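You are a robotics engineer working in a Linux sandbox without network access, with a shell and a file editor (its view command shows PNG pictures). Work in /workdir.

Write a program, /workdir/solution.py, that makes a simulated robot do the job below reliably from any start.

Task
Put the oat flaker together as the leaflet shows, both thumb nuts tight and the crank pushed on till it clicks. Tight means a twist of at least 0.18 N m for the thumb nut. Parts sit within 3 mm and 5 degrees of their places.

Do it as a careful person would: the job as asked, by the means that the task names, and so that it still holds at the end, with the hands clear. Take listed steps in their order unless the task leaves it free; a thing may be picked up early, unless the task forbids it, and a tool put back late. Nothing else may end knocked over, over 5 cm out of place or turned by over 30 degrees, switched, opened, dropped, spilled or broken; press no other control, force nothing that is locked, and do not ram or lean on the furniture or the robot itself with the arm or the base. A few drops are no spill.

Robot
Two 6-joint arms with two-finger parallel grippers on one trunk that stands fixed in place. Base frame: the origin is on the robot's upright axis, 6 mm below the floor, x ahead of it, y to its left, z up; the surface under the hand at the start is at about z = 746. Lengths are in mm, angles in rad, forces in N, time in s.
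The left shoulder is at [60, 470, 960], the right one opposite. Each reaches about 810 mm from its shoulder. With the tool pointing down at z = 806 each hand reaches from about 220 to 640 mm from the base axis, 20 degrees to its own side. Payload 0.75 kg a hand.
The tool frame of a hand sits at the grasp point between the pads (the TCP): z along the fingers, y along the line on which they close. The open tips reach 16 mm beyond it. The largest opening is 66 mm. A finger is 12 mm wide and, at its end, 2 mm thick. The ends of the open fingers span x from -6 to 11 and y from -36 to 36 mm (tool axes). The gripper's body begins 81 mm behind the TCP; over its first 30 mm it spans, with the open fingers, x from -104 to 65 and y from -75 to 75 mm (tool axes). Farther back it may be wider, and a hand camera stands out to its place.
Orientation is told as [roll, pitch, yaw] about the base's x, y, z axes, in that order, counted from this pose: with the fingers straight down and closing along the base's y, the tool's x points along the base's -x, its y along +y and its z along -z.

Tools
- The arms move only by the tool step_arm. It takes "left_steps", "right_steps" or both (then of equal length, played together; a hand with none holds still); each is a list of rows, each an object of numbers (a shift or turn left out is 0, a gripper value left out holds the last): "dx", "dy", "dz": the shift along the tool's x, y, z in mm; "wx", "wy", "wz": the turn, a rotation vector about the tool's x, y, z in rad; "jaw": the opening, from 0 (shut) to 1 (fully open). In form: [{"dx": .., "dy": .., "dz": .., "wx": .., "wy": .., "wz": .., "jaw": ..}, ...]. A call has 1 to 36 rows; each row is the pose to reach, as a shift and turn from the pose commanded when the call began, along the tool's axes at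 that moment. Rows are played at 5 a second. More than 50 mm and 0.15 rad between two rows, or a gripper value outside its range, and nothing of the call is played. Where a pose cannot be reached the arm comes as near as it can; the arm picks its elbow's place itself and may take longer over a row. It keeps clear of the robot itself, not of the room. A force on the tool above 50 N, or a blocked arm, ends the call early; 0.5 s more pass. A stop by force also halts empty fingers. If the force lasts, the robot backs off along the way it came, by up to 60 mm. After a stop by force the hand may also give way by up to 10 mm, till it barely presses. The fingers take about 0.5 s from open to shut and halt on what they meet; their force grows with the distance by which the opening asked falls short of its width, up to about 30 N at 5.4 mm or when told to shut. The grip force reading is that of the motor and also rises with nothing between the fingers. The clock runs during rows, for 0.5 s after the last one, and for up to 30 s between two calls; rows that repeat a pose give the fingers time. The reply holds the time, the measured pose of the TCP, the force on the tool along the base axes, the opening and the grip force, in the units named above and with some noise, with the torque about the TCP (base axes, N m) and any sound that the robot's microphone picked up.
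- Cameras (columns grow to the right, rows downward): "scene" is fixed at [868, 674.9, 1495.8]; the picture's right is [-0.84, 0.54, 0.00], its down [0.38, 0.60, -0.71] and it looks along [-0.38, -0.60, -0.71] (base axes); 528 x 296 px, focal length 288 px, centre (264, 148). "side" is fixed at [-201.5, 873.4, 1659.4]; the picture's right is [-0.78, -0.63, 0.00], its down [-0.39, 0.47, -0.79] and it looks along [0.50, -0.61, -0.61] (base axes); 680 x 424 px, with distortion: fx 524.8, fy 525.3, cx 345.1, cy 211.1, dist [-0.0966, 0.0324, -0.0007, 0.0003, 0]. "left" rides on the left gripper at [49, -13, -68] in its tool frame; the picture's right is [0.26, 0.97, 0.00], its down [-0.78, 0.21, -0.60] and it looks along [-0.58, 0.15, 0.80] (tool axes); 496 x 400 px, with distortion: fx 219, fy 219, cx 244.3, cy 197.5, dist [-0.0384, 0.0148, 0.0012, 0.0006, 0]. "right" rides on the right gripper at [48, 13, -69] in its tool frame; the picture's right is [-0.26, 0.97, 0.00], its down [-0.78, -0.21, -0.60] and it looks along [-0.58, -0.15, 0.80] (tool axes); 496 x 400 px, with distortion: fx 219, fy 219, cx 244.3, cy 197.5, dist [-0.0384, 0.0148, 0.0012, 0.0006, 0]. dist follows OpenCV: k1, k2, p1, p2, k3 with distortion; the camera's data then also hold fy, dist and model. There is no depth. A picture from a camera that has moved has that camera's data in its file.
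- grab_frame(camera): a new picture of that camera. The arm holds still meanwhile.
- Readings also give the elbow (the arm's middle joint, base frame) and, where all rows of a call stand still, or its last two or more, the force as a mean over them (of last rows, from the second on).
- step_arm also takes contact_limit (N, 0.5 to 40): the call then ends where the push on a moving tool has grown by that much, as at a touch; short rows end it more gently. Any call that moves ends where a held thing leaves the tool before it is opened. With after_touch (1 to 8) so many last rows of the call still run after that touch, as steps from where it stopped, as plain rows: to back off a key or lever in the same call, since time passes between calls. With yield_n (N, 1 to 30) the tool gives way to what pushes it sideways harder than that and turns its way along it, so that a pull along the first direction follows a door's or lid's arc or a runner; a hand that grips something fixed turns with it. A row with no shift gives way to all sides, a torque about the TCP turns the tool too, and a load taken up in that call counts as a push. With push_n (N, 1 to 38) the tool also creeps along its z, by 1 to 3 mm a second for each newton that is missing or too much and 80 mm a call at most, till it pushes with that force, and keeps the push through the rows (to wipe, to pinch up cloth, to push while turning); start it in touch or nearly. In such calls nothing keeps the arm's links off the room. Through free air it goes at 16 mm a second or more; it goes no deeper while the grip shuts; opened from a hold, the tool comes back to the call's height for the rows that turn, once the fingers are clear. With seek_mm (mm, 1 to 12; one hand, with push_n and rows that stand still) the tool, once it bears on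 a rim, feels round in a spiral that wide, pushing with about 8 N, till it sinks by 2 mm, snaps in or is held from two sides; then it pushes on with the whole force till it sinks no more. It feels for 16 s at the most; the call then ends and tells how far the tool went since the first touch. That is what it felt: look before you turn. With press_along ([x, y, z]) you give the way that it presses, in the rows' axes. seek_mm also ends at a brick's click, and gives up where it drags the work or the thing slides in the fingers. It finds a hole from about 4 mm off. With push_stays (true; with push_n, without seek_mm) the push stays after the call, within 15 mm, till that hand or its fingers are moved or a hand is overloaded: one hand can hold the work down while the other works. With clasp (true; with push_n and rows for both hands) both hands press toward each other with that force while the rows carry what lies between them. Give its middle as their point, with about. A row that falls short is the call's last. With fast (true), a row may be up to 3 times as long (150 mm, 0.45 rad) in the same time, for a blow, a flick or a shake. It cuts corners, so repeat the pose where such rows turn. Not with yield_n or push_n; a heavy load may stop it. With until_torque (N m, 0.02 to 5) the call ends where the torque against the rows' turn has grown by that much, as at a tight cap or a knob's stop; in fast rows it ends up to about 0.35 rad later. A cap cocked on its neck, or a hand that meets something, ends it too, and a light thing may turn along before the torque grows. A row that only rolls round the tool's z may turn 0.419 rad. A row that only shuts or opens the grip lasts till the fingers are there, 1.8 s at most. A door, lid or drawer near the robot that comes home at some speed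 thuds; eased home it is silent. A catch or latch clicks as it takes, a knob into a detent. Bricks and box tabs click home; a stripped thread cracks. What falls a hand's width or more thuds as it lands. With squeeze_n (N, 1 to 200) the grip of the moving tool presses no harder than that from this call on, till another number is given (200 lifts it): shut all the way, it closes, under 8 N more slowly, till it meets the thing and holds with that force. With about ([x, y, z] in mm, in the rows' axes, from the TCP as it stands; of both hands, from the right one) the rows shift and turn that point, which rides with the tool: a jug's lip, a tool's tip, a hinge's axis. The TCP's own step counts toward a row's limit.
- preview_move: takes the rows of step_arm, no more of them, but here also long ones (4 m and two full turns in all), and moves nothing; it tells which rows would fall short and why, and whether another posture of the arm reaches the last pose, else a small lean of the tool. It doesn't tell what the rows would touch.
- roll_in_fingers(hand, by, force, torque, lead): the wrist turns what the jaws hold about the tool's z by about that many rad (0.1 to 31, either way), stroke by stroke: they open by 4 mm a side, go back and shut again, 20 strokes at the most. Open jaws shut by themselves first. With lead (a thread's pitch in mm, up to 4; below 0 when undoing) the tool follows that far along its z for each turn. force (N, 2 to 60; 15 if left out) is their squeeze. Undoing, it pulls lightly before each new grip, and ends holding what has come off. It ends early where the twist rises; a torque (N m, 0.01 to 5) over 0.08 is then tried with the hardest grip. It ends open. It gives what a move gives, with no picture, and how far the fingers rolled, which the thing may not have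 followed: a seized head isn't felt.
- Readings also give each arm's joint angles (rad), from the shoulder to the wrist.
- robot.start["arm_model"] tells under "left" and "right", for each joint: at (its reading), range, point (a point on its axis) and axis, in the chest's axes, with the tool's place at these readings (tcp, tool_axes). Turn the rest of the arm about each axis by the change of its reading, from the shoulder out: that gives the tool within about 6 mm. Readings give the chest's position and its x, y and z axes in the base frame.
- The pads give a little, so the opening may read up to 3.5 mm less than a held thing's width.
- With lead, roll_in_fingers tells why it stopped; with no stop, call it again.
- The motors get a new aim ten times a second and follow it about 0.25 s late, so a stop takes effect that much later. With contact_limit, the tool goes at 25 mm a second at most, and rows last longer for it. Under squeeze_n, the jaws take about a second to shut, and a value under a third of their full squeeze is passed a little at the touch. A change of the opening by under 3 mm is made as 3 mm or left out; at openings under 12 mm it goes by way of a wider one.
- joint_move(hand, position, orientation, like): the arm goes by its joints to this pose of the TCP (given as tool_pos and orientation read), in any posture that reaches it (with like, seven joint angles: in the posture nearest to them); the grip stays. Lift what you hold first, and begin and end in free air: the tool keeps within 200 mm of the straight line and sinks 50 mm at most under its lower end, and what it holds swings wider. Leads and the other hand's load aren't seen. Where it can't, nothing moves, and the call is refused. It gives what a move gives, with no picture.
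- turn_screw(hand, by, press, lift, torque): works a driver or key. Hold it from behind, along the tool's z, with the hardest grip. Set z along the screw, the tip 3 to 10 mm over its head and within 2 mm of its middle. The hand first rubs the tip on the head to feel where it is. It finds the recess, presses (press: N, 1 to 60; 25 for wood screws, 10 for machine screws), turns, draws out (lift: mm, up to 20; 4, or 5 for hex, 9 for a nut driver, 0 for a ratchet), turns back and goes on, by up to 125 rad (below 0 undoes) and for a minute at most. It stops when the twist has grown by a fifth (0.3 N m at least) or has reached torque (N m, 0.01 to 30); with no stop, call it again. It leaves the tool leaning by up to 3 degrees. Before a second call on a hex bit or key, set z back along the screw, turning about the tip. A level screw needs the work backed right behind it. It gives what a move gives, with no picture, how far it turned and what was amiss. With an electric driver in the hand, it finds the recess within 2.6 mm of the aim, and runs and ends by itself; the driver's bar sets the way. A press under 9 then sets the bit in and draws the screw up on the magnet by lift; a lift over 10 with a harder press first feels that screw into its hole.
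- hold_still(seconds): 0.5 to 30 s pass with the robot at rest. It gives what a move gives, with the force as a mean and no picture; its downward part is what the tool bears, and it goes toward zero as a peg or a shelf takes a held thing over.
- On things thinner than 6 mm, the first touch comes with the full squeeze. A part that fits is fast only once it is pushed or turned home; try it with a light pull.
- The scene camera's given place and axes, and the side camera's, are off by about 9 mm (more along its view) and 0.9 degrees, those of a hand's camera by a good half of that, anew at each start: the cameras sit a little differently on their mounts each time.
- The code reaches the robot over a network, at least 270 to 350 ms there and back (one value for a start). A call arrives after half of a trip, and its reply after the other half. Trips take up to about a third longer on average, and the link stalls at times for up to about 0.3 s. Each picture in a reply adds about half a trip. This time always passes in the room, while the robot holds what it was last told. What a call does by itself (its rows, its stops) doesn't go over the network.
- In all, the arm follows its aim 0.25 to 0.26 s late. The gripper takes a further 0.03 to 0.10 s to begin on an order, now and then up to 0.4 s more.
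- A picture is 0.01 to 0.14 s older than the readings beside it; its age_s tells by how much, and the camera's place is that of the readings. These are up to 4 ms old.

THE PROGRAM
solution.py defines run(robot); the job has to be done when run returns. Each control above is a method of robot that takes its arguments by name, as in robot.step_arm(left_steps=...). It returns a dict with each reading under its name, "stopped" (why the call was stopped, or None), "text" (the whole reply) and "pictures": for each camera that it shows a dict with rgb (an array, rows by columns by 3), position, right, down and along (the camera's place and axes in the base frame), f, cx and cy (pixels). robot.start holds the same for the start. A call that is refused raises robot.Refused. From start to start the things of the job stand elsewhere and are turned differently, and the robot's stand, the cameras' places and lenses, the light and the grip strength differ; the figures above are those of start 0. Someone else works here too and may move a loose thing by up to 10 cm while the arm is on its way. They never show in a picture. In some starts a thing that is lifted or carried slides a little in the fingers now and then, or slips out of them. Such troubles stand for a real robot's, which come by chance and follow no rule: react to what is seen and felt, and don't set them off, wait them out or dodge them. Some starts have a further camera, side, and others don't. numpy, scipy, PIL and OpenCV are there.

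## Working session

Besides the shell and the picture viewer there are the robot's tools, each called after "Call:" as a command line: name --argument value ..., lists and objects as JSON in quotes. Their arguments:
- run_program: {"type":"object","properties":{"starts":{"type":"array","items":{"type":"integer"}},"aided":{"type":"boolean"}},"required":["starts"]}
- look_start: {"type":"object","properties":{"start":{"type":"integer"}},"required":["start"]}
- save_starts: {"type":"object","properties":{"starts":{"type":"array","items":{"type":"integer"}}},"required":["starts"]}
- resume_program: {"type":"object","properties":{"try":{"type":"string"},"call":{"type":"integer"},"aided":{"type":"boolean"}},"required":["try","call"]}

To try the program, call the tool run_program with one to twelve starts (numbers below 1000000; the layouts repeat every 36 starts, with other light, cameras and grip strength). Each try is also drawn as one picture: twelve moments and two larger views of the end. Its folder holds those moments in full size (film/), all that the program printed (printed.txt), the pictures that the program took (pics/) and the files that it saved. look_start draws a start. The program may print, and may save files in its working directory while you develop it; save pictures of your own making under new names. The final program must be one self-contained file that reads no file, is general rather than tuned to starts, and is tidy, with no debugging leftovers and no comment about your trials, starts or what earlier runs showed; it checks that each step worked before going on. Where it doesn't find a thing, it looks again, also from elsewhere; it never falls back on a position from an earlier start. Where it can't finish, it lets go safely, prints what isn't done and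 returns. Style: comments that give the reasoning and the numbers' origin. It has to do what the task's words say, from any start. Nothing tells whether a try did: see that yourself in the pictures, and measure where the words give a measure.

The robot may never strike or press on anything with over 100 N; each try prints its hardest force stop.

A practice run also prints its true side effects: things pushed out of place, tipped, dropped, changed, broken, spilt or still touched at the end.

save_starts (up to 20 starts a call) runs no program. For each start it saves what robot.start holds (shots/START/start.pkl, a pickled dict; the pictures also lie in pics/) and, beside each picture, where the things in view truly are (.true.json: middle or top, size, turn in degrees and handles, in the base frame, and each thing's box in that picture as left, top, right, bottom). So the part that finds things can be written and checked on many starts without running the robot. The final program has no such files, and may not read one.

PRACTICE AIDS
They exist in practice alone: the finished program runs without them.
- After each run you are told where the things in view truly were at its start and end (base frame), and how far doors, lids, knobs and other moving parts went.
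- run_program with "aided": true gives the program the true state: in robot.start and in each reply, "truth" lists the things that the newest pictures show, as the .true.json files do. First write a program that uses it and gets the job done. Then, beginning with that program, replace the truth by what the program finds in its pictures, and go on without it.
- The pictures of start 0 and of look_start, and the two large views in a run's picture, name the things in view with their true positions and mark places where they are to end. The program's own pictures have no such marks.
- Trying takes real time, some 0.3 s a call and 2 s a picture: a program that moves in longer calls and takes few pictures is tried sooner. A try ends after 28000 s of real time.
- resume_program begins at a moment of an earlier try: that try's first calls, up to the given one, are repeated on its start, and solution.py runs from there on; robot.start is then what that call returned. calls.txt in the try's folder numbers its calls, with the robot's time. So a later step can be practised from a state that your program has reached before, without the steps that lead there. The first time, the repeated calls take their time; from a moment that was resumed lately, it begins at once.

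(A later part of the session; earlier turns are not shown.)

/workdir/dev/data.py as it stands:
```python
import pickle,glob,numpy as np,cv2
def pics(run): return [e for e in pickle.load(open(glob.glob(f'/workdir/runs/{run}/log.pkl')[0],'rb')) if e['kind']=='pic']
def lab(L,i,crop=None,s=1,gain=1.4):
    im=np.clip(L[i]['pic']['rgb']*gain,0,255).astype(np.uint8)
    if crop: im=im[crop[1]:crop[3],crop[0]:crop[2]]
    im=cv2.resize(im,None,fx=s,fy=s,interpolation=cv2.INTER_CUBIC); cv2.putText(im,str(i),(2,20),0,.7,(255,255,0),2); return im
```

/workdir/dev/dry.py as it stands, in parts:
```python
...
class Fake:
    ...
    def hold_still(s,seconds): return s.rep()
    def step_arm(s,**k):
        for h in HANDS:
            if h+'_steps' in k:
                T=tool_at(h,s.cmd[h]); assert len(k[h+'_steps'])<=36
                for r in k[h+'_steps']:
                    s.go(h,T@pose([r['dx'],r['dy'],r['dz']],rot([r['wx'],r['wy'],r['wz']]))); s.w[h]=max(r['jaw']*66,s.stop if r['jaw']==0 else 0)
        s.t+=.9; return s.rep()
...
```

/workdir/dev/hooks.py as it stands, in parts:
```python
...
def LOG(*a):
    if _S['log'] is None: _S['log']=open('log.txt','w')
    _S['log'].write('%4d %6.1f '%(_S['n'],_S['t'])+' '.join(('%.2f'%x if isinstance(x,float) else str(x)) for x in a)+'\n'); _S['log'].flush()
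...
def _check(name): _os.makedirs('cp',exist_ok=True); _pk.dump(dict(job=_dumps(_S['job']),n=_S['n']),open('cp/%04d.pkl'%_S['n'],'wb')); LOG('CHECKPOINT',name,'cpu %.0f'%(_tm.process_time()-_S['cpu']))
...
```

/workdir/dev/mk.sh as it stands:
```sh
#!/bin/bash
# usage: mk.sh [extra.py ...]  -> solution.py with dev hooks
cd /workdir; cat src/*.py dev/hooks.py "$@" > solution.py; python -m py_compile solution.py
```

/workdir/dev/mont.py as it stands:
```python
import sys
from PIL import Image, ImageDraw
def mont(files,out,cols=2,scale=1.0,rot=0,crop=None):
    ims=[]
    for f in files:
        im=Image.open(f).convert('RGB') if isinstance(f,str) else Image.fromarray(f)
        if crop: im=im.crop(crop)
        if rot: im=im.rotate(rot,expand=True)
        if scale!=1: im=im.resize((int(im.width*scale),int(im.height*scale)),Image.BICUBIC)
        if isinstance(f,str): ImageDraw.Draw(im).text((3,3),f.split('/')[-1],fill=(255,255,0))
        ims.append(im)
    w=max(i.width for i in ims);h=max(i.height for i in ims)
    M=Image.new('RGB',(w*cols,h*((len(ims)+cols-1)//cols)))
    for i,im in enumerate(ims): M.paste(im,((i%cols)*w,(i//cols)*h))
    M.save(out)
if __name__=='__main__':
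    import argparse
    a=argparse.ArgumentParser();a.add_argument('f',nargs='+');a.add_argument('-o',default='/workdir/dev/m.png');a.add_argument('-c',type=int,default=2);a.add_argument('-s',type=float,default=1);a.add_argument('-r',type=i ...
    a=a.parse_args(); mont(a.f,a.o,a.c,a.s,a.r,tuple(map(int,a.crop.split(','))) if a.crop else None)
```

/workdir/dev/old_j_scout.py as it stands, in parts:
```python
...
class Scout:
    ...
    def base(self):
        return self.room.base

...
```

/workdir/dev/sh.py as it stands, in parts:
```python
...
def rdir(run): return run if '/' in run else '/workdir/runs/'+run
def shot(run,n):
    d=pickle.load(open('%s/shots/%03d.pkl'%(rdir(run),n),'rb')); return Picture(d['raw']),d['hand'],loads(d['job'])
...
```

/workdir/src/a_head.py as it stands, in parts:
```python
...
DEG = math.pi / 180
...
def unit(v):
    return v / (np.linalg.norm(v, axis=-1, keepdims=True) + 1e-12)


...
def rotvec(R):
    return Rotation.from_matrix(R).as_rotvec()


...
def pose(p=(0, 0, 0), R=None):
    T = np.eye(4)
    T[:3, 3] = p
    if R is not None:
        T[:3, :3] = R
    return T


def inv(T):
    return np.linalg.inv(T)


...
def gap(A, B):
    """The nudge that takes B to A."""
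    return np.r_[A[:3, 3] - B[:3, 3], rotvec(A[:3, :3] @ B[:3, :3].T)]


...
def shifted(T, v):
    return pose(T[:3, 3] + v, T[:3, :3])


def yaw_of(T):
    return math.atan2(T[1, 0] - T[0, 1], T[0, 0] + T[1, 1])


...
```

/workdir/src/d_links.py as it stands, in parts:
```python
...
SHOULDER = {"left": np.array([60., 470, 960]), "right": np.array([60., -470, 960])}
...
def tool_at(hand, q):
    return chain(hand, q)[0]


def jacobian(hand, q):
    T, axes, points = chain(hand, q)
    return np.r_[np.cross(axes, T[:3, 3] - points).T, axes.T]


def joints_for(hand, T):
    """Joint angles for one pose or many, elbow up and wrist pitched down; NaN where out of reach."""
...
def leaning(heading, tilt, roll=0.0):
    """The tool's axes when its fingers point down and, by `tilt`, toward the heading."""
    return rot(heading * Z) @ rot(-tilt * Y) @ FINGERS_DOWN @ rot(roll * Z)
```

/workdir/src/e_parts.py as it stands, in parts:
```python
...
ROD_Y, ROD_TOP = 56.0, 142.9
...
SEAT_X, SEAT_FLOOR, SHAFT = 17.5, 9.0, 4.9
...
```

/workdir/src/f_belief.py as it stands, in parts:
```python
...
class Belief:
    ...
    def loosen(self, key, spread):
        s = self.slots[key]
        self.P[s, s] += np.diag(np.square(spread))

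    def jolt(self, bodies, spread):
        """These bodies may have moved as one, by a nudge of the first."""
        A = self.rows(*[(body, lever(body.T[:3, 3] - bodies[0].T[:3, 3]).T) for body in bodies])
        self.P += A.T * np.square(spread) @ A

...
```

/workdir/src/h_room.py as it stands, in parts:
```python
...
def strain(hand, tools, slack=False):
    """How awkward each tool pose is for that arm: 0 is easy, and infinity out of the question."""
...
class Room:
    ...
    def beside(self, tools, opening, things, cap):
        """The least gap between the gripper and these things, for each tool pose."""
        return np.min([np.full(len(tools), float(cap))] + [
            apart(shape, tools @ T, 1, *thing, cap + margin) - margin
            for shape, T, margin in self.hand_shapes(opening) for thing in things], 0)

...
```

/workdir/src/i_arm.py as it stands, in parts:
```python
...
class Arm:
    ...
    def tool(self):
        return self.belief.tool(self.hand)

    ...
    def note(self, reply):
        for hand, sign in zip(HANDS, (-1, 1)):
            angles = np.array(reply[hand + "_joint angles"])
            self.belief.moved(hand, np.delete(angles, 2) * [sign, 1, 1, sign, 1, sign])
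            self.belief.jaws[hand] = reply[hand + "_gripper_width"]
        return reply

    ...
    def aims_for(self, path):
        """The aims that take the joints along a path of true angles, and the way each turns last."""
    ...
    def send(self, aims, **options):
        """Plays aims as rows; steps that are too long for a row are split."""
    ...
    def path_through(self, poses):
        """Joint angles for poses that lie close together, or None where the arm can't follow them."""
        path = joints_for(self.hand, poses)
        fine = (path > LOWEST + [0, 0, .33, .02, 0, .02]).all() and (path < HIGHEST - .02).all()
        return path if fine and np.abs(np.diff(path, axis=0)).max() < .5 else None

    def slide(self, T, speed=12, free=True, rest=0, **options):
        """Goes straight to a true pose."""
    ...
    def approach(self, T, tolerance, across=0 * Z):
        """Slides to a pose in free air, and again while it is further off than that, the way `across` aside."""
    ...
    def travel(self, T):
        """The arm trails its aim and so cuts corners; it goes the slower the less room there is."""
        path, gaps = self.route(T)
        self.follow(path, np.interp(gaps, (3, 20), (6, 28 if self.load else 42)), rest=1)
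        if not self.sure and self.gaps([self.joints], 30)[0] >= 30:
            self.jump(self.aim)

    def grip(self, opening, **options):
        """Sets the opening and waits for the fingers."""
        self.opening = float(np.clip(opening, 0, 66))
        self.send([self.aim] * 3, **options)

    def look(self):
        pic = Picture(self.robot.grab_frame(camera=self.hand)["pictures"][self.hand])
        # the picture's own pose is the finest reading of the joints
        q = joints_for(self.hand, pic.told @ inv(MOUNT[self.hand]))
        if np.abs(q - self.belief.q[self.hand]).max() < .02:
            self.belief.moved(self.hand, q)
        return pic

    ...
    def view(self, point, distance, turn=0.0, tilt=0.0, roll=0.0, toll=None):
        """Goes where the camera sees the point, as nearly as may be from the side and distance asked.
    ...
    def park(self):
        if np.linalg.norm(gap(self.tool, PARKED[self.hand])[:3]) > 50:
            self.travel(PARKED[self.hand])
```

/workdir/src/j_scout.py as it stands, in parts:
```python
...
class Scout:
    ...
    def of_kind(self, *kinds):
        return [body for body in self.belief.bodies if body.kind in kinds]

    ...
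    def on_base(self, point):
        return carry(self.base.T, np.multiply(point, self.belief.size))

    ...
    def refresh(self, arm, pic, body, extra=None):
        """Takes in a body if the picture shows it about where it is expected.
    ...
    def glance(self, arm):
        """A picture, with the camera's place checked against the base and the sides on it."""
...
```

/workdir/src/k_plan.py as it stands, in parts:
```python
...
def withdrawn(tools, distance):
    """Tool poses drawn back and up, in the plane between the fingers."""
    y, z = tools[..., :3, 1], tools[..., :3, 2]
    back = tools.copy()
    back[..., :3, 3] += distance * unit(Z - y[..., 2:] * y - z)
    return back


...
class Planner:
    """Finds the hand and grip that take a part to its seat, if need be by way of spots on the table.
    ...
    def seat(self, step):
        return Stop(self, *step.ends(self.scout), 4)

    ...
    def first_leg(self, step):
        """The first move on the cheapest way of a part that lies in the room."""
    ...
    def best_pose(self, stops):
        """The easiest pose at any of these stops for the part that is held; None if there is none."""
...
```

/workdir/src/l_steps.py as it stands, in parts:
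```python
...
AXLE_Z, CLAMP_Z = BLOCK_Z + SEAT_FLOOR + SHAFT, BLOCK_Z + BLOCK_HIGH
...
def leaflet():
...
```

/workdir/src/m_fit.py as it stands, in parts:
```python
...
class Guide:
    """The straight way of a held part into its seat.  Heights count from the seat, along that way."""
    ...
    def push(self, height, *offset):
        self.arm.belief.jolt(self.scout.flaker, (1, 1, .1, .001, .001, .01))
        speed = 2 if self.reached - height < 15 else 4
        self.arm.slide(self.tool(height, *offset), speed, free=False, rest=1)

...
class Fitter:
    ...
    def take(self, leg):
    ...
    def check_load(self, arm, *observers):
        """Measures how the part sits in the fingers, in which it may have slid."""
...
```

```bash
cd /workdir && cat > dev/x5.py <<'E'
RESUME='/workdir/runs/018_start7/cp/0501.pkl'
def TR(*names): return [(t['name'],t['centre'],t.get('yaw')) for t in _S['last'].get('truth') or [] if t['name'] in names]
SOFT=1/np.array([43,265,227,78,150,10.4])
def resumed(job):
    arm=job.arms['right']; scout,B=job.scout,job.belief; R=arm.robot
    arm.opening=0
    arm.note(R.start); q0=B.q['right'].copy()
    LOG('aim-q',(arm.aim-q0)*1e3,arm.sure,arm.width)
    a0=arm.aim.copy(); t=np.cross(Z,unit((arm.tool[:3,3]-SHOULDER['right'])*[1,1,0])); r=np.cross(t,Z)
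    def show(tag):
        F=np.array(_S['last']['right_ft_force']); LOG(tag,'dq',(B.q['right']-q0)*1e3,'Ft %.1f Fr %.1f Fz %.1f'%(F@t,F@r,F[2]),arm.width,TR('top plate'))
    try:
        for w in (.03,.05,.07,.09,.11):
            arm.send(list(np.linspace(arm.aim,a0+[w,0,0,0,0,0],4)[1:])+[a0+[w,0,0,0,0,0]]*2); show('waist %.2f'%w)
        arm.send(list(np.linspace(arm.aim,a0,6)[1:])); show('back')
    except Stopped as e: LOG(e); show('stopped')
    for n in (5,9):
        try:
            rep=arm.note(R.step_arm(right_steps=[{}]*15,push_n=n,push_stays=True,press_along=(arm.tool[:3,:3].T@t).tolist())); show('push %d'%n)
            arm.note(R.hold_still(seconds=1)); show('held')
        except R.Refused as e: pass
E
dev/mk.sh dev/x5.py && echo built
```

```text
built
```

Call:
resume_program --try "018_start7" --call 501 --aided true

```text
start 7: the program ran to its end; ended at 1450 s after 10 calls; force stops 0; side effects: fl nut1 is still touched; picture: runs/023_start7/film.png
truly, at the start (base frame, mm): flaker side middle [509.0, 395.0, 799.0], turned -87.0 degrees; bearing block middle [525.0, 268.0, 752.0], turned -87.0 degrees; bearing clamp middle [417.0, 263.0, 750.0], turned -87.0 degrees; flaker side middle [512.0, 336.0, 799.0], turned -87.0 degrees; bearing block middle [528.0, 204.0, 752.0], turned -87.0 degrees; bearing clamp middle [411.0, 190.0, 750.0], turned -121.0 degrees; flake cup middle [410.0, 372.0, 768.0], turned 16.0 degrees; top plate middle [313.0, 238.0, 749.0], turned -87.0 degrees; flaker brush middle [395.0, 313.0, 799.0], turned -87.0 degrees; short roller middle [342.0, -286.0, 764.0], turned -173.0 degrees; long roller middle [416.0, -288.0, 764.0], turned -173.0 degrees; hopper middle [538.0, -195.0, 785.0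], turned 76.0 degrees; hopper lid middle [518.0, -370.0, 761.0], turned -178.0 degrees; thumb nut middle [503.0, 477.0, 746.0], turned -177.0 degrees; thumb nut middle [288.0, 387.0, 751.0], turned 179.0 degrees; crank middle [389.0, -418.0, 753.0], turned 7.0 degrees
truly, at the end (base frame, mm): flaker side middle [475.0, 75.0, 812.0], turned 91.0 degrees; bearing block middle [475.0, 74.0, 848.0], turned -89.0 degrees; bearing clamp middle [476.0, -36.0, 866.0], turned 91.0 degrees; flaker side middle [477.0, -36.0, 812.0], turned -89.0 degrees; bearing block middle [477.0, -36.0, 848.0], turned 91.0 degrees; bearing clamp middle [475.0, 74.0, 866.0], turned -89.0 degrees; flake cup middle [475.0, 19.0, 781.0], turned 63.0 degrees; top plate middle [476.0, 19.0, 881.0], turned 91.0 degrees; flaker brush middle [395.0, 313.0, 799.0], turned -87.0 degrees; short roller middle [493.0, 20.0, 853.0], turned 1.0 degrees; long roller middle [459.0, 6.0, 853.0], turned 1.0 degrees; hopper middle [537.0, -195.0, 785.0], turned 76.0 degrees; hopper lid middle [518.0, -370.0, 761.0], turned -178.0 degrees; thumb nut middle [475.0, 74.0, 896.0], turned 57.0 degrees; thumb nut middle [477.0, -36.0, 896.0], turned -13.0 degrees; crank middle [389.0, -418.0, 753.0], turned 7.0 degrees
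```

```bash
cd /workdir && grep -v BODY runs/023_start7/log.txt | cut -c1-300
```

```text
 501    0.0 aim-q [ -8.  -2. -12.   7.   0.  -4.] False 24.40
 502 1428.5 waist 0.03 dq [  2.   2.  -1. -10.   3.  14.] Ft -6.6 Fr -15.3 Fz 0.5 24.40 [('top plate', [481.0, 15.0, 881.0], 93.0)]
 503 1430.4 waist 0.05 dq [  4.   2.  -1. -15.   7.  17.] Ft -8.7 Fr -10.7 Fz 0.3 24.40 [('top plate', [480.0, 15.0, 881.0], 93.0)]
 504 1432.4 waist 0.07 dq [  4.   3.  -7. -15.  12.  17.] Ft -9.4 Fr -8.5 Fz 0.0 24.40 [('top plate', [480.0, 15.0, 881.0], 93.0)]
 505 1434.3 waist 0.09 dq [  5.   3.  -5. -19.  14.  19.] Ft -12.5 Fr -13.0 Fz -0.1 24.40 [('top plate', [480.0, 16.0, 881.0], 93.0)]
 506 1436.2 waist 0.11 dq [ 12.   3.  -5. -24.  21.  19.] Ft -14.2 Fr -15.0 Fz 1.1 24.40 [('top plate', [478.0, 17.0, 881.0], 92.0)]
 507 1438.0 back dq [  9.   5.  -8. -10.  19.   8.] Ft 0.6 Fr 4.7 Fz 7.4 24.40 [('top plate', [478.0, 17.0, 881.0], 92.0)]
 508 1442.0 push 5 dq [ 16.  10. -19. -34.  37.  66.] Ft -7.7 Fr -13.6 Fz 0.5 24.40 [('top plate', [478.0, 17.0, 881.0], 92.0)]
 509 1443.9 held dq [ 18.  10. -21. -36.  38.  71.] Ft -8.4 Fr -16.7 Fz 0.5 24.40 [('top plate', [478.0, 17.0, 881.0], 92.0)]
 510 1447.8 push 9 dq [ 28.  17. -33. -59.  63. 118.] Ft -11.8 Fr -17.0 Fz 0.2 24.40 [('top plate', [477.0, 18.0, 881.0], 91.0)]
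 511 1449.8 held dq [ 30.  19. -36. -61.  66. 125.] Ft -13.4 Fr -20.4 Fz 1.5 24.40 [('top plate', [476.0, 19.0, 881.0], 91.0)]
 511 1449.8 size 0.98
 511 1449.8 left zero [ 16.59  -6.45   1.68 -39.61 -28.    39.85] give [ 0.    0.24 -0.91 -0.12  1.03  0.  ] seat [ -0.68  -2.07  -1.06 -10.87   6.23  -2.53] learnt [-2. -3.  2.  4. -1.  1.  1. -0. -1. -1. -6. -7.]
 511 1449.8 right zero [  3.01  -8.08   0.27  -6.74 -39.47  28.95] give [ 0.    0.26  0.38  2.76 -2.04  0.  ] seat [  5.21   0.34  -3.89  -6.5  -12.25   4.19] learnt [-2. -1.  2.  4. -2.  2. -1. -0.  2. -2. -2. -3.]
 511 1449.8 CHECKPOINT end cpu 0
```

```bash
cd /workdir && cat > dev/x5.py <<'E'
RESUME='/workdir/runs/018_start7/cp/0501.pkl'
def TR(*names): return [(t['name'],t['centre'],t.get('yaw'),t.get('tilt')) for t in _S.get('truth') or [] if t['name'] in names]
SOFT=1/np.array([60,265,227,78,150,10.4])
def press(arm,T,force):
    q=joints_for(arm.hand,T); aim=arm.aims_for([q])[0][0]+SOFT*(force@jacobian(arm.hand,q)[:3])/1000
    return arm.send([(arm.aim+aim)/2,aim,aim])
def fine(arm):
    h=arm.hand; B=arm.belief
    def show(tag):
        r=_S['last']; p=np.array(r[h+'_tool_pos']); LOG('FINE',tag,'aim',(arm.aim-a0)*1e3,'q',(B.q[h]-q0)*1e3,'pos',p-p0,'fk',tool_at(h,B.q[h])[:3,3]-p)
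    a0=arm.aim.copy(); q0=B.q[h].copy(); p0=np.array(_S['last'][h+'_tool_pos'])
    for i in range(4): arm.send([arm.aim]); show('same')
    for j,steps in ((0,(2,2,2,2,2,2,-4,-4,-2,-2)),(1,(-4,-4,-4,-4,-2,-2,-2,-2)),(2,(-4,-4,-4,-4,-2,-2,-2,-2))):
        for s in steps: arm.send([arm.aim+np.eye(6)[j]*s/1e3]); show('j%d'%j)
def resumed(job):
    arm=job.arms['right']; scout,fitter,B=job.scout,job.fitter,job.belief
    for b in scout.of_kind('nut'): b.fitted=True
    arm.grip(50); arm.slide(shifted(arm.tool,30*Z),6); arm.slide(withdrawn(arm.tool,40),8); arm.opening=66
    B.jolt(scout.flaker,(10,10,.1,.001,.001,.1))
    for turn in (0,.5):
        arm.view(scout.on_base((0,0,60)),260,turn,25*DEG); scout.glance(arm)
    step=leaflet()[14]; _S['kind']='none'
    body=scout.of_kind('crank')[0]; leg=Planner(scout,body).first_leg(step)
    arm=fitter.take(leg); planner=Planner(scout,body); seat=planner.best_pose([planner.seat(step)])
    guide=Guide(fitter,arm,step,seat); other=job.arms['left']; roller=scout.of_kind('long roller')[0]
    other.park(); arm.travel(guide.tool(guide.mouth+20))
    fine(arm)
    # brace
    axis=scout.base.T[:3,1]; point=scout.on_base((-SEAT_X,ROD_Y+9,72))
    Rs=[leaning(yaw_of(scout.base.T)-(90-a)*DEG,t*DEG) for a in (0,15,30,45) for t in (45,55,65,75)]
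    tools=np.array([pose(point-R@[3.2,0,16.3],R) for R in Rs]); c=strain('left',tools)-2*(tools[:,:3,2]@-axis); LOG(c)
    brace=tools[np.argmin(c)]
    other.opening=0; other.travel(shifted(brace,20*axis)); scout.glance(other); other.approach(shifted(brace,3*axis),2)
    B.loosen(roller,(.5,2,.5,.01,.01,.01))
    for a in range(4):
        arm.approach(guide.tool(guide.mouth+7),2); fitter.check_load(arm); scout.refresh(arm,arm.look(),roller)
        off=(inv(scout.base.T)@roller.T)[:3,3]-np.array([-SEAT_X,0,AXLE_Z])*B.size; LOG('roller',off,TR('crank','long roller','top plate'))
        rim=guide.mouth-off[1]
        arm.approach(guide.tool(rim+3),1,across=step.way)
        guide.push(rim-3); LOG('pushed',guide.mouth-guide.reached); arm.look(); LOG(TR('crank','long roller','top plate'))
        poses=[guide.tool(rim-1-i/5,-2.5+i/10,2.2*math.sin(i*1.05)) for i in range(34)]+[guide.tool(rim-10)]*2
        arm.send(arm.aims_for(arm.path_through(poses))[0]); LOG('zigzag',guide.mouth-guide.reached); arm.look(); LOG(TR('crank','long roller','top plate'))
        guide.push(guide.mouth-13); LOG('pushed',guide.mouth-guide.reached)
        if guide.mouth-guide.reached>8: break
        B.loosen(roller,(.1,3,.1,.001,.001,.001))
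    else: return
    other.slide(shifted(brace,-1*axis),2,free=False); brace=other.tool
    R0=arm.tool[:3,:3]; _check('braced')
    for n in (2,4,6,8,10,12,14,16,18,20,23,26):
        press(other,brace,-n*axis)
        rep=press(arm,pose(arm.tool[:3,3]+1.5*axis,R0),n*axis)
        LOG('PRESS',n,'depth %.1f'%(guide.mouth-guide.reached),rep['right_ft_force'],rep['left_ft_force'],gap(other.tool,brace)[:3],arm.tool[:3,3],rotvec(arm.tool[:3,:3]@R0.T)/DEG)
        arm.look(); LOG(TR('crank','long roller','top plate'))
        if 'click' in rep['text']: break
    T=arm.tool
    for m in (n*.66,n*.33,0):
        press(arm,T,m*axis); press(other,brace,-m*axis)
    other.slide(shifted(brace,20*axis),6); arm.look(); LOG(TR('crank','long roller','top plate')); other.look()
    for d in (3,6,9):
        arm.slide(shifted(T,-d*axis),2,free=False); arm.look(); LOG('PULL',d,TR('crank','long roller','top plate'))
    arm.slide(shifted(T,-3*axis),2,free=False)
    arm.grip(34); arm.look(); LOG(TR('crank','long roller','top plate'))
    arm.robot.hold_still(seconds=2); arm.look(); LOG(TR('crank','long roller','top plate'))
    arm.slide(withdrawn(arm.tool,55),6); arm.look(); LOG(TR('crank','long roller','top plate'))
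E
dev/mk.sh dev/x5.py && echo built
```

```text
built
```

Call:
resume_program --try "018_start7" --call 501 --aided true

```text
start 7: the program ran to its end; ended at 1576 s after 91 calls; force stops 0; side effects: fl crank is still touched; picture: runs/024_start7/film.png
truly, at the start (base frame, mm): flaker side middle [509.0, 395.0, 799.0], turned -87.0 degrees; bearing block middle [525.0, 268.0, 752.0], turned -87.0 degrees; bearing clamp middle [417.0, 263.0, 750.0], turned -87.0 degrees; flaker side middle [512.0, 336.0, 799.0], turned -87.0 degrees; bearing block middle [528.0, 204.0, 752.0], turned -87.0 degrees; bearing clamp middle [411.0, 190.0, 750.0], turned -121.0 degrees; flake cup middle [410.0, 372.0, 768.0], turned 16.0 degrees; top plate middle [313.0, 238.0, 749.0], turned -87.0 degrees; flaker brush middle [395.0, 313.0, 799.0], turned -87.0 degrees; short roller middle [342.0, -286.0, 764.0], turned -173.0 degrees; long roller middle [416.0, -288.0, 764.0], turned -173.0 degrees; hopper middle [538.0, -195.0, 785.0], turned 76.0 degrees; hopper lid middle [518.0, -370.0, 761.0], turned -178.0 degrees; thumb nut middle [503.0, 477.0, 746.0], turned -177.0 degrees; thumb nut middle [288.0, 387.0, 751.0], turned 179.0 degrees; crank middle [389.0, -418.0, 753.0], turned 7.0 degrees
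truly, at the end (base frame, mm): flaker side middle [477.0, 71.0, 812.0], turned 93.0 degrees; bearing block middle [477.0, 71.0, 848.0], turned -87.0 degrees; bearing clamp middle [483.0, -39.0, 866.0], turned 93.0 degrees; flaker side middle [483.0, -39.0, 812.0], turned -87.0 degrees; bearing block middle [483.0, -39.0, 848.0], turned 93.0 degrees; bearing clamp middle [477.0, 70.0, 866.0], turned -86.0 degrees; flake cup middle [479.0, 16.0, 781.0], turned 66.0 degrees; top plate middle [481.0, 15.0, 881.0], turned 93.0 degrees; flaker brush middle [395.0, 313.0, 799.0], turned -87.0 degrees; short roller middle [497.0, 17.0, 853.0], turned 3.0 degrees; long roller middle [464.0, 3.0, 853.0], turned 3.0 degrees; hopper middle [537.0, -195.0, 785.0], turned 76.0 degrees; hopper lid middle [518.0, -370.0, 761.0], turned -178.0 degrees; thumb nut middle [477.0, 71.0, 896.0], turned 60.0 degrees; thumb nut middle [484.0, -39.0, 896.0], turned -9.0 degrees; crank middle [478.0, -93.0, 886.0], turned -1.0 degrees
b']); _S['last']=robot.start; resumed(job)
                                                                                                              ~~~~~~~^^^^^
  File "solution.py", line 2305, in resumed
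    rep=press(arm,pose(arm.tool[:3,3]+1.5*axis,R0),n*axis)
  File "solution.py", line 2260, in press
    return arm.send([(arm.aim+aim)/2,aim,aim])
           ~~~~~~~~^^^^^^^^^^^^^^^^^^^^^^^^^^^
  File "solution.py", line 1253, in send
    raise Stopped(f"the {self.hand} arm stopped: {reply['stopped'] or 'out of reach'}")
<run_path>.Stopped: the right arm stopped: stopped in row 3 (right hand): the arm was blocked (hand on something outside); the commanded pose is now the measured one
```

```bash
cd /workdir && grep -v "BODY\|match\|PIC" runs/024_start7/log.txt | sed -E 's/ +/ /g' | cut -c1-250
```

```text
 502 1428.8 grip right 50.0 -> 50.2
 503 1431.3 move right v6 to [489.8 -38.3 951.1] err [-1.5 2. 9.2] [ 0.6 -0.6 -0.7] w 50.2 F [0.6, -0.1, -5.2]
 504 1433.8 move right v8 to [475.9 -37.6 991.4] err [-4.3 4.9 1.7] [ 0.4 -0.1 0.4] w 50.2 F [0.6, 0.2, -5.4]
 505 1436.1 move right v42 to [434.1 -44.2 986.2] err [-1. -0.9 -1.3] [-0.4 -0. 0.2] w 66.0 F [8.5, 11.9, 0.8]
 508 1440.2 move right v42 to [471.4 -63.7 987. ] err [ 1. -0.6 -0.6] [-0.2 -0. -0.2] w 66.0 F [-11.7, -8.2, -2.4]
 509 1440.2 TAKE crank right cost 1.0 tilt 1 w 21.1 spot None
 511 1451.2 move right v42 to [ 359.8 -405.7 818.2] err [ 0.7 -0.4 0.1] [ 0.2 0.1 -0.1] w 31.0 F [1.8, 0.7, 3.6]
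 513 1454.5 move right v6 to [ 359.6 -402.7 787.8] err [0.4 0.5 0.6] [ 0.1 -0.3 -0.1] w 31.0 F [3.6, -0.6, 2.7]
 515 1457.5 move right v6 to [ 357.4 -402.9 764.9] err [-1.8 0.2 -0.6] [ 0.1 0.1 -0.1] w 31.0 F [-0.4, -1.0, 3.1]
 516 1459.2 grip right 0.0 -> 20.8
 517 1461.9 move right v7 to [ 356.7 -402.7 809.8] err [-0.3 0.2 0.5] [ 0.1 -0.1 0.3] w 20.8 F [-1.9, -1.0, -5.6]
 518 1461.9 load [12.14 0.11 8.82] doubt [0.31 0.2 0.47 0.4 0.48 0.23]
 520 1476.4 move right v28 to [ 470.2 -106.9 856.7] err [ 0.8 -0.9 -0.3] [ 0. -0.1 -0.1] w 20.8 F [-4.0, -6.7, 3.4]
 521 1477.5 FINE same aim [0. 0. 0. 0. 0. 0.] q [0. 0. 0. 0. 0. 0.] pos [0. 0. 0.] fk [0.02 0.09 0.06]
 522 1478.6 FINE same aim [0. 0. 0. 0. 0. 0.] q [0. 0. 0. 0. 0. 0.] pos [0. 0. 0.] fk [0.02 0.09 0.06]
 523 1479.7 FINE same aim [0. 0. 0. 0. 0. 0.] q [0. 0. 0. 0. 0. 0.] pos [0. 0. 0.] fk [0.02 0.09 0.06]
 524 1480.8 FINE same aim [0. 0. 0. 0. 0. 0.] q [0. 0. 0. 0. 0. 0.] pos [0. 0. 0.] fk [0.02 0.09 0.06]
 525 1482.0 FINE j0 aim [2. 0. 0. 0. 0. 0.] q [2. 0. 0. 0. 0. 0.] pos [-0.5 0.6 0.1] fk [-0.19 0.31 -0.04]
 526 1483.1 FINE j0 aim [4. 0. 0. 0. 0. 0.] q [2. 0. 0. 0. 0. 0.] pos [-0.8 1. 0.2] fk [ 0.11 -0.09 -0.14]
 527 1484.2 FINE j0 aim [6. 0. 0. 0. 0. 0.] q [5. 0. 0. 0. 0. 0.] pos [-1.8 2.3 0.6] fk [ 0.03 -0.15 -0.54]
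 528 1485.3 FINE j0 aim [8. 0. 0. 0. 0. 0.] q [7. 0. 0. 0. 0. 0.] pos [-2.6 3.3 0.1] fk [ 0.12 -0.33 -0.04]
 529 1486.4 FINE j0 aim [10. 0. 0. 0. 0. 0.] q [9. 0. 0. 0. 0. 0.] pos [-3. 3.7 0.2] fk [-0.2 0.09 -0.14]
 530 1487.5 FINE j0 aim [12. 0. 0. 0. 0. 0.] q [12. 0. 0. 0. 0. 0.] pos [-4.1 5. 0.5] fk [-0.18 0.01 -0.44]
 531 1488.6 FINE j0 aim [8. 0. 0. 0. 0. 0.] q [12. 0. 0. -4. 0. 4.] pos [-4.2 5.8 0.9] fk [ 0.01 -0.22 -0.44]
 532 1489.7 FINE j0 aim [4. 0. 0. 0. 0. 0.] q [12. 0. 0. 0. 0. 4.] pos [-4.2 5.4 0.5] fk [-0.08 -0.39 -0.44]
 533 1490.8 FINE j0 aim [2. 0. 0. 0. 0. 0.] q [12. 0. -2. 3. 0. 2.] pos [-4.1 4.4 0. ] fk [0.04 0.69 0.33]
 534 1491.9 FINE j0 aim [0. 0. 0. 0. 0. 0.] q [10. 0. -2. 3. 0. 2.] pos [-3.5 3.8 -0.3] fk [0.16 0.47 0.63]
 535 1493.0 FINE j1 aim [ 0. -4. 0. 0. 0. 0.] q [ 9. 0. -2. 3. -2. 2.] pos [-3.1 3.4 -0.3] fk [0.04 0.69 0.31]
 536 1494.1 FINE j1 aim [ 0. -8. 0. 0. 0. 0.] q [ 9. 0. -2. 0. 0. 2.] pos [-3. 3.9 0.1] fk [0.1 0.38 0.52]
 537 1495.2 FINE j1 aim [ 0. -12. 0. 0. 0. 0.] q [ 9. 0. -2. 0. 0. 2.] pos [-3. 3.9 0. ] fk [0.1 0.38 0.62]
 538 1496.3 FINE j1 aim [ 0. -16. 0. 0. 0. 0.] q [ 9. 0. -2. 0. -2. 2.] pos [-2.6 3.8 -0.2] fk [-0.38 0.72 0.51]
 539 1497.5 FINE j1 aim [ 0. -18. 0. 0. 0. 0.] q [ 7. 0. -2. 0. -3. 2.] pos [-2.5 3.8 -0.5] fk [0.2 0.01 0.65]
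 540 1498.6 FINE j1 aim [ 0. -20. 0. 0. 0. 0.] q [ 7. 0. -2. -4. -3. 4.] pos [-2.5 4.5 0.2] fk [ 0.29 -0.12 0.35]
 541 1499.6 FINE j1 aim [ 0. -22. 0. 0. 0. 0.] q [ 5. 0. -2. -5. -3. 4.] pos [-2. 4. 0.4] fk [ 0.54 -0.31 0.24]
 542 1500.7 FINE j1 aim [ 0. -24. 0. 0. 0. 0.] q [ 5. -2. -2. -5. -3. 4.] pos [-1.9 4.3 1.3] fk [ 0.54 -0.43 0.39]
 543 1501.8 FINE j2 aim [ 0. -24. -4. 0. 0. 0.] q [ 7. -2. -7. 2. 0. 0.] pos [-1. 4.1 2.6] fk [-0.39 0.48 0.27]
 544 1502.9 FINE j2 aim [ 0. -24. -8. 0. 0. 0.] q [ 7. -2. -7. 0. 0. 0.] pos [-1. 4.4 2.8] fk [-0.34 0.46 0.27]
 545 1504.0 FINE j2 aim [ 0. -24. -12. 0. 0. 0.] q [ 7. -2. -11. 0. -3. 0.] pos [-0.8 5.9 3.9] fk [-0.06 0.3 -0.17]
 546 1505.3 FINE j2 aim [ 0. -24. -16. 0. 0. 0.] q [ 7. -4. -12. -5. -3. 9.] pos [-0.2 6.8 5.5] fk [-0.3 0.51 0.06]
 547 1506.4 FINE j2 aim [ 0. -24. -18. 0. 0. 0.] q [ 7. -4. -16. 2. 0. 6.] pos [0.4 6.9 6.3] fk [-0.36 0.05 0.16]
 548 1507.5 FINE j2 aim [ 0. -24. -20. 0. 0. 0.] q [ 7. -4. -19. 2. 0. 6.] pos [0.8 7.5 7. ] fk [-0.32 0.18 0.31]
 549 1508.6 FINE j2 aim [ 0. -24. -22. 0. 0. 0.] q [ 7. -4. -21. 2. 0. 6.] pos [1.2 8. 7.6] fk [-0.43 0.16 0.28]
 550 1509.8 FINE j2 aim [ 0. -24. -24. 0. 0. 0.] q [ 7. -4. -24. 2. 0. 4.] pos [1.4 8.9 8.5] fk [-0.19 -0.01 0.24]
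 550 1509.8 [-1.3 -1.45 -1.54 -1.6 -1.2 -1.29 -1.33 -1.34 0.04 -0.54 -0.58 0.01 inf inf inf inf]
 551 1516.1 move left v42 to [465.1 114.7 837.7] err [-0.2 1.3 -2.6] [0.7 0.2 0.1] w 0.0 F [-6.7, 4.5, 5.6]
 553 1519.2 move left v6 to [466. 97.4 838.9] err [-0.3 1. -1.4] [0.3 0.4 0.2] w 0.0 F [-7.7, 3.6, 5.3]
 554 1521.0 move right v6 to [470. -95.3 856.8] err [ 1.1 -2.4 -0.1] [ 0. 0.1 -0.6] w 20.8 F [-3.8, -8.2, 2.8]
 555 1522.3 move right v6 to [468.7 -92.8 855.7] err [-0.2 0.1 -1.2] [ 0.1 0.4 -0.1] w 20.8 F [-2.6, -4.4, 3.8]
 556 1522.3 load [12.05 0.11 9.03] doubt [0.32 0.18 0.48 0.35 0.56 0.24]
 557 1522.3 roller [-2.32 -3.77 1.12] [('top plate', [481.0, 15.0, 881.0], 93.0, 0), ('long roller', [463.0, 2.0, 853.0], 3.0, 90), ('crank', [480.0, -112.0, 885.0], 2.0, 90)]
 558 1525.0 move right v6 to [470. -92.8 860.3] err [0.9 0. 3.2] [ 0.3 -0.1 -0.1] w 20.8 F [3.0, 6.9, -6.1]
 559 1526.5 move right v6 to [470. -92.6 858.6] err [0.9 0.3 1.5] [ 0.2 -0.2 0.1] w 20.8 F [1.3, 1.2, 2.1]
 560 1527.8 move right v6 to [469.8 -94. 855.5] err [ 0.7 -1.2 -1.6] [-0.2 -0.1 -0.1] w 20.8 F [1.4, -1.2, 2.1]
 561 1530.2 move right v2 to [468. -86.6 856.5] err [-0.8 0.2 -0.6] [-0.3 0.3 0.1] w 20.8 F [-3.4, -8.0, 3.7]
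 561 1530.2 pushed -0.49
 562 1530.2 [('top plate', [481.0, 15.0, 881.0], 93.0, 0), ('long roller', [463.0, 2.0, 853.0], 3.0, 90), ('crank', [481.0, -107.0, 886.0], 4.0, 90)]
 563 1538.8 zigzag 6.75
 564 1538.8 [('top plate', [481.0, 15.0, 881.0], 93.0, 0), ('long roller', [464.0, 3.0, 853.0], 4.0, 90), ('crank', [479.0, -99.0, 887.0], 3.0, 90)]
 565 1541.8 move right v2 to [467.4 -72.9 857.2] err [-0.6 0.2 0.1] [0.2 0. 0. ] w 20.8 F [-3.9, -9.6, 4.4]
 565 1541.8 pushed 13.27
 566 1543.7 move left v2 to [467.7 95.2 839.3] err [ 1.2 2.7 -1. ] [ 0. 0.1 -0. ] w 0.0 F [-12.0, 9.0, 7.1]
 566 1543.7 CHECKPOINT braced cpu 3
 568 1546.7 PRESS 2 depth 13.4 [-3.2, -11.5, 3.5] [-8.4, 8.6, 5.5] [-0.11 0.05 -0.53] [467.11 -72.72 857.22] [ 0.11 0.03 -0.38]
 569 1546.7 [('top plate', [481.0, 15.0, 881.0], 93.0, 0), ('long roller', [464.0, 3.0, 853.0], 4.0, 90), ('crank', [479.0, -92.0, 887.0], 2.0, 90)]
 571 1550.3 PRESS 4 depth 12.9 [-7.4, -17.4, 6.5] [-3.8, 8.2, -1.1] [-0.16 0.11 -0.97] [466.98 -73.17 855.92] [ 0.05 0.15 -0.47]
 572 1550.3 [('top plate', [481.0, 15.0, 881.0], 93.0, 0), ('long roller', [464.0, 3.0, 853.0], 4.0, 90), ('crank', [479.0, -92.0, 887.0], 1.0, 90)]
 574 1553.8 PRESS 6 depth 12.9 [-2.8, -11.4, 4.7] [4.0, 8.6, -6.0] [-0.15 0.11 -0.96] [466.99 -73.18 855.93] [ 0.33 0.16 -0.54]
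 575 1553.8 [('top plate', [481.0, 15.0, 881.0], 93.0, 0), ('long roller', [464.0, 3.0, 853.0], 4.0, 90), ('crank', [479.0, -92.0, 886.0], 0.0, 91)]
 577 1557.5 PRESS 8 depth 13.1 [-3.4, -17.8, 4.7] [9.5, 7.7, -8.5] [-0.15 0.11 -0.96] [467.1 -73.01 857.02] [ 0.43 0.11 -0.55]
 578 1557.5 [('top plate', [481.0, 15.0, 881.0], 93.0, 0), ('long roller', [464.0, 3.0, 853.0], 4.0, 90), ('crank', [479.0, -92.0, 886.0], 0.0, 91)]
 580 1561.0 PRESS 10 depth 12.8 [-3.3, -19.6, 3.4] [8.2, 10.9, -9.1] [-0.15 0.11 -0.96] [467.06 -73.28 856.81] [ 0.35 0.17 -0.6 ]
 581 1561.0 [('top plate', [481.0, 15.0, 881.0], 93.0, 0), ('long roller', [464.0, 3.0, 853.0], 4.0, 90), ('crank', [479.0, -92.0, 886.0], 0.0, 90)]
 583 1564.6 PRESS 12 depth 12.8 [-2.2, -20.3, 4.3] [6.6, 13.5, -10.3] [-0.22 0.37 -1.37] [467.07 -73.28 856.81] [ 0.35 0.17 -0.61]
 584 1564.6 [('top plate', [481.0, 15.0, 881.0], 93.0, 0), ('long roller', [464.0, 3.0, 853.0], 4.0, 90), ('crank', [479.0, -92.0, 886.0], 1.0, 90)]
 586 1568.1 PRESS 14 depth 12.3 [0.9, -22.3, 4.6] [-2.6, 18.8, -6.3] [-0.1 0.27 -1.2 ] [466.81 -73.78 856.23] [ 0.25 0.22 -0.61]
 587 1568.1 [('top plate', [481.0, 15.0, 881.0], 93.0, 0), ('long roller', [464.0, 3.0, 853.0], 4.0, 90), ('crank', [479.0, -92.0, 886.0], 1.0, 90)]
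 589 1571.6 PRESS 16 depth 12.6 [3.7, -19.6, 2.0] [3.4, 19.6, -7.3] [-0.36 0.39 -1.47] [466.87 -73.54 856.45] [ 0.6 0.17 -0.63]
 590 1571.6 [('top plate', [481.0, 15.0, 881.0], 93.0, 0), ('long roller', [464.0, 3.0, 853.0], 4.0, 90), ('crank', [479.0, -93.0, 886.0], -1.0, 91)]
 592 1575.4 TEXT step_arm stopped in row 3 (right hand): the arm was blocked (hand on something outside); the commanded pose is now the measured one
 592 1575.4 Traceback (most recent call last):
 File "solution.py", line 2227, in run
 cp=_pk.load(open(RESUME,'rb')); _S['n']=cp['n']; _S['job']=job=_loads(cp['job']); _S['last']=robot.start; resumed(job)
 ~~~~~~~^^^^^
 File "solution.py", line 2305, in resumed
 rep=press(arm,pose(arm.tool[:3,3]+1.5*axis,R0),n*axis)
 File "solution.py", line 2260, in press
 return arm.send([(arm.aim+aim)/2,aim,aim])
 ~~~~~~~~^^^^^^^^^^^^^^^^^^^^^^^^^^^
 File "solution.py", line 1253, in send
 raise Stopped(f"the {self.hand} arm stopped: {reply['stopped'] or 'out of reach'}")
<run_path>.Stopped: the right arm stopped: stopped in row 3 (right hand): the arm was blocked (hand on something outside); the commanded pose is now the measured one

 592 1575.4 size 0.97
 592 1575.4 left zero [ 16.64 -6.81 2.04 -39.32 -28.06 39.34] give [ 0. 0.26 -0.88 -0.51 0.03 0. ] seat [ -0.67 -2.06 -1.03 -10.81 6.06 -2.51] learnt [-3. -3. -1. 2. -0. 2. 1. 0. -1. -1. -4. -6.]
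 592 1575.4 right zero [ 3.28 -6.66 -0.37 -7.12 -39.56 28.96] give [ 0. 0.16 0.31 3.2 -0.93 0. ] seat [ 5.25 0.34 -3.9 -6.47 -12.59 4.16] learnt [ 2. 3. 3. 2. -1. 2. 2. -3. 1. -3. -3. -3.]
 592 1575.4 CHECKPOINT end cpu 3
```

```bash
cd /workdir/dev && cat sh.py | head -40; cat > t24.py <<'E'
from sh import *
job=cpjob('024_start7','0566') if 'cpjob' in globals() else None
E
ls ../runs/024_start7/cp ../runs/024_start7/shots; cat core.py | head -20
```

```text
"""sh.py RUN n,n,.. [scale cols crop]: pictures with the belief (as it was when taken, or of the end with END=1) drawn in"""
import sys,os
sys.path.insert(0,'/workdir/dev')
import core; from core import *
import io
NS=vars(core)
class U(pickle.Unpickler):
    def persistent_load(s,p): return NS[p[1]] if p[0]=='c' else SHAPES[p[1]] if p[0]=='s' else None
def loads(b): return U(io.BytesIO(b)).load()
def rdir(run): return run if '/' in run else '/workdir/runs/'+run
def shot(run,n):
    d=pickle.load(open('%s/shots/%03d.pkl'%(rdir(run),n),'rb')); return Picture(d['raw']),d['hand'],loads(d['job'])
def endjob(run,i=-1): return loads(pickle.load(open(sorted(glob.glob(rdir(run)+'/cp/*.pkl'))[i],'rb'))['job'])
def lines(B,hand,pic):
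    back=inv(B.camera(hand)); return [Outline(pic,b.shape,back@B.where(b),B.size,B.covers(hand,[b])) for b in B.bodies]
def flip(im,text):
    im=np.ascontiguousarray(im[::-1,::-1]); cv2.putText(im,text,(3,16),0,.55,(255,255,0),1); return im
if __name__=='__main__':
    run=sys.argv[1]; s=float(sys.argv[3]) if len(sys.argv)>3 else 1; cols=int(sys.argv[4]) if len(sys.argv)>4 else 3
    crop=tuple(map(int,sys.argv[5].split(','))) if len(sys.argv)>5 else None; ims=[]
    for n in map(int,sys.argv[2].split(',')):
        pic,hand,job=shot(run,n)
        im=draw(pic,[] if os.environ.get('RAW') else lines(job.belief,hand,pic),int(math.ceil(s)),crop)
        if s!=math.ceil(s): im=cv2.resize(im,None,fx=s/math.ceil(s),fy=s/math.ceil(s),interpolation=cv2.INTER_AREA)
        ims.append(flip(im,'%d %s'%(n,hand)))
    mont(ims,'/workdir/dev/m.png',cols)
../runs/024_start7/cp:
0566.pkl
0592.pkl

../runs/024_start7/shots:
000.pkl
001.pkl
002.pkl
003.pkl
004.pkl
005.pkl
006.pkl
007.pkl
008.pkl
009.pkl
010.pkl
011.pkl
012.pkl
013.pkl
014.pkl
015.pkl
016.pkl
017.pkl
import glob,sys
import os; os.environ["OMP_NUM_THREADS"]=os.environ["OPENBLAS_NUM_THREADS"]="1"
sys.path.insert(0,'/workdir/dev')
for f in sorted(glob.glob('/workdir/src/*.py')): exec(compile(open(f).read(),f,'exec'))
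from data import pics,lab
from mont import mont
import json,pickle,time
SC=np.array(json.load(open('/workdir/dev/scales.json')))*.9627
np.set_printoptions(precision=2,suppress=True,linewidth=180)
def draw(pic,lines,s=2,crop=None,gain=1.3,text=''):
    im=cv2.resize(np.clip(pic.rgb*gain,0,255).astype(np.uint8),None,fx=s,fy=s,interpolation=cv2.INTER_CUBIC)
    for l in lines:
        if l is None or not l.length: continue
        f=getattr(l,'found',np.ones(len(l.uv))*-1)
        for uv,k in zip(l.uv,f):
            u,v=np.round((uv+.5)*s-.5).astype(int); r=0 if s<3 else 1
            cv2.circle(im,(u,v),r,(0,255,255) if k<0 else (0,255,0) if k>.35 else (255,0,0),-1)
    if crop is not None:
        x0,y0,w,h=crop; x0=int(np.clip(x0,0,pic.w-w)); y0=int(np.clip(y0,0,pic.h-h)); im=im[y0*s:(y0+h)*s,x0*s:(x0+w)*s].copy()
    cv2.putText(im,text,(3,16),0,.55,(255,255,0),1)
```

```bash
cd /workdir/dev && cat > t24.py <<'E'
from sh import *
for run,n in (('024_start7',12),('022_start7',None)):
    if n is None: n=len(glob.glob(rdir(run)+'/shots/*'))-6
    pic,hand,job=shot(run,n); B=job.belief; arm=job.arms['right']; R=job.room
    print(run,hand,inv(job.scout.base.T)@arm.tool)
    for b in job.scout.flaker: print(b.kind,np.round((inv(job.scout.base.T)@b.T)[:3,3]/B.size,1),R.beside(arm.tool[None],arm.width+1,[(b.shape,b.T,B.size)],30))
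E
python t24.py; python sh.py 024_start7 7,10,17 1.3 3
```

```text
024_start7 right [[  0.03   0.27   0.96 -27.26]
 [  1.    -0.02  -0.02 -87.59]
 [  0.01   0.96  -0.27  92.96]
 [  0.     0.     0.     1.  ]]
base [-0.  0.  0.] [22.74]
long roller [-19.9  -3.9  95. ] [5.59]
short roller [17.5 -1.5 93.9] [21.19]
side [-0.6 56.6 -6.7] [30.]
side [ -0.4 -56.   -6.5] [6.06]
plate [ -0.2  -0.8 115.6] [1.19]
cup [-0.7 -0.7 -5.1] [30.]
clamp [ -1.5  55.6 100.7] [30.]
clamp [  0.2 -56.3 103.3] [8.8]
block [ 1.3 57.4 82.3] [30.]
block [  0.2 -56.6  80.6] [9.52]
nut [ -0.9  55.1 128.3] [30.]
nut [  0.2 -58.1 129.9] [19.1]
022_start7 right [[ -0.01  -1.     0.01 -15.06]
 [ -0.95   0.01   0.32 -80.9 ]
 [ -0.32  -0.    -0.95 102.59]
 [  0.     0.     0.     1.  ]]
base [0. 0. 0.] [15.12]
lid [ -0.2   0.6 192.6] [1.51]
hopper [ -1.2   1.9 116.3] [13.33]
long roller [-19.8  -3.8  95. ] [1.65]
short roller [17.5 -1.4 93.9] [11.24]
side [-0.6 56.6 -6.8] [30.]
side [ -0.4 -56.   -6.5] [9.75]
plate [ -0.2  -0.6 115.5] [-0.05]
cup [-0.7 -0.7 -5.1] [30.]
clamp [ -1.4  55.7 100.5] [30.]
clamp [  0.2 -56.2 103.3] [10.25]
block [ 1.3 57.4 82.3] [30.]
block [  0.1 -56.6  80.6] [9.72]
nut [ -0.9  55.3 128.1] [30.]
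nut [  0.2 -58.  129.9] [4.83]
```

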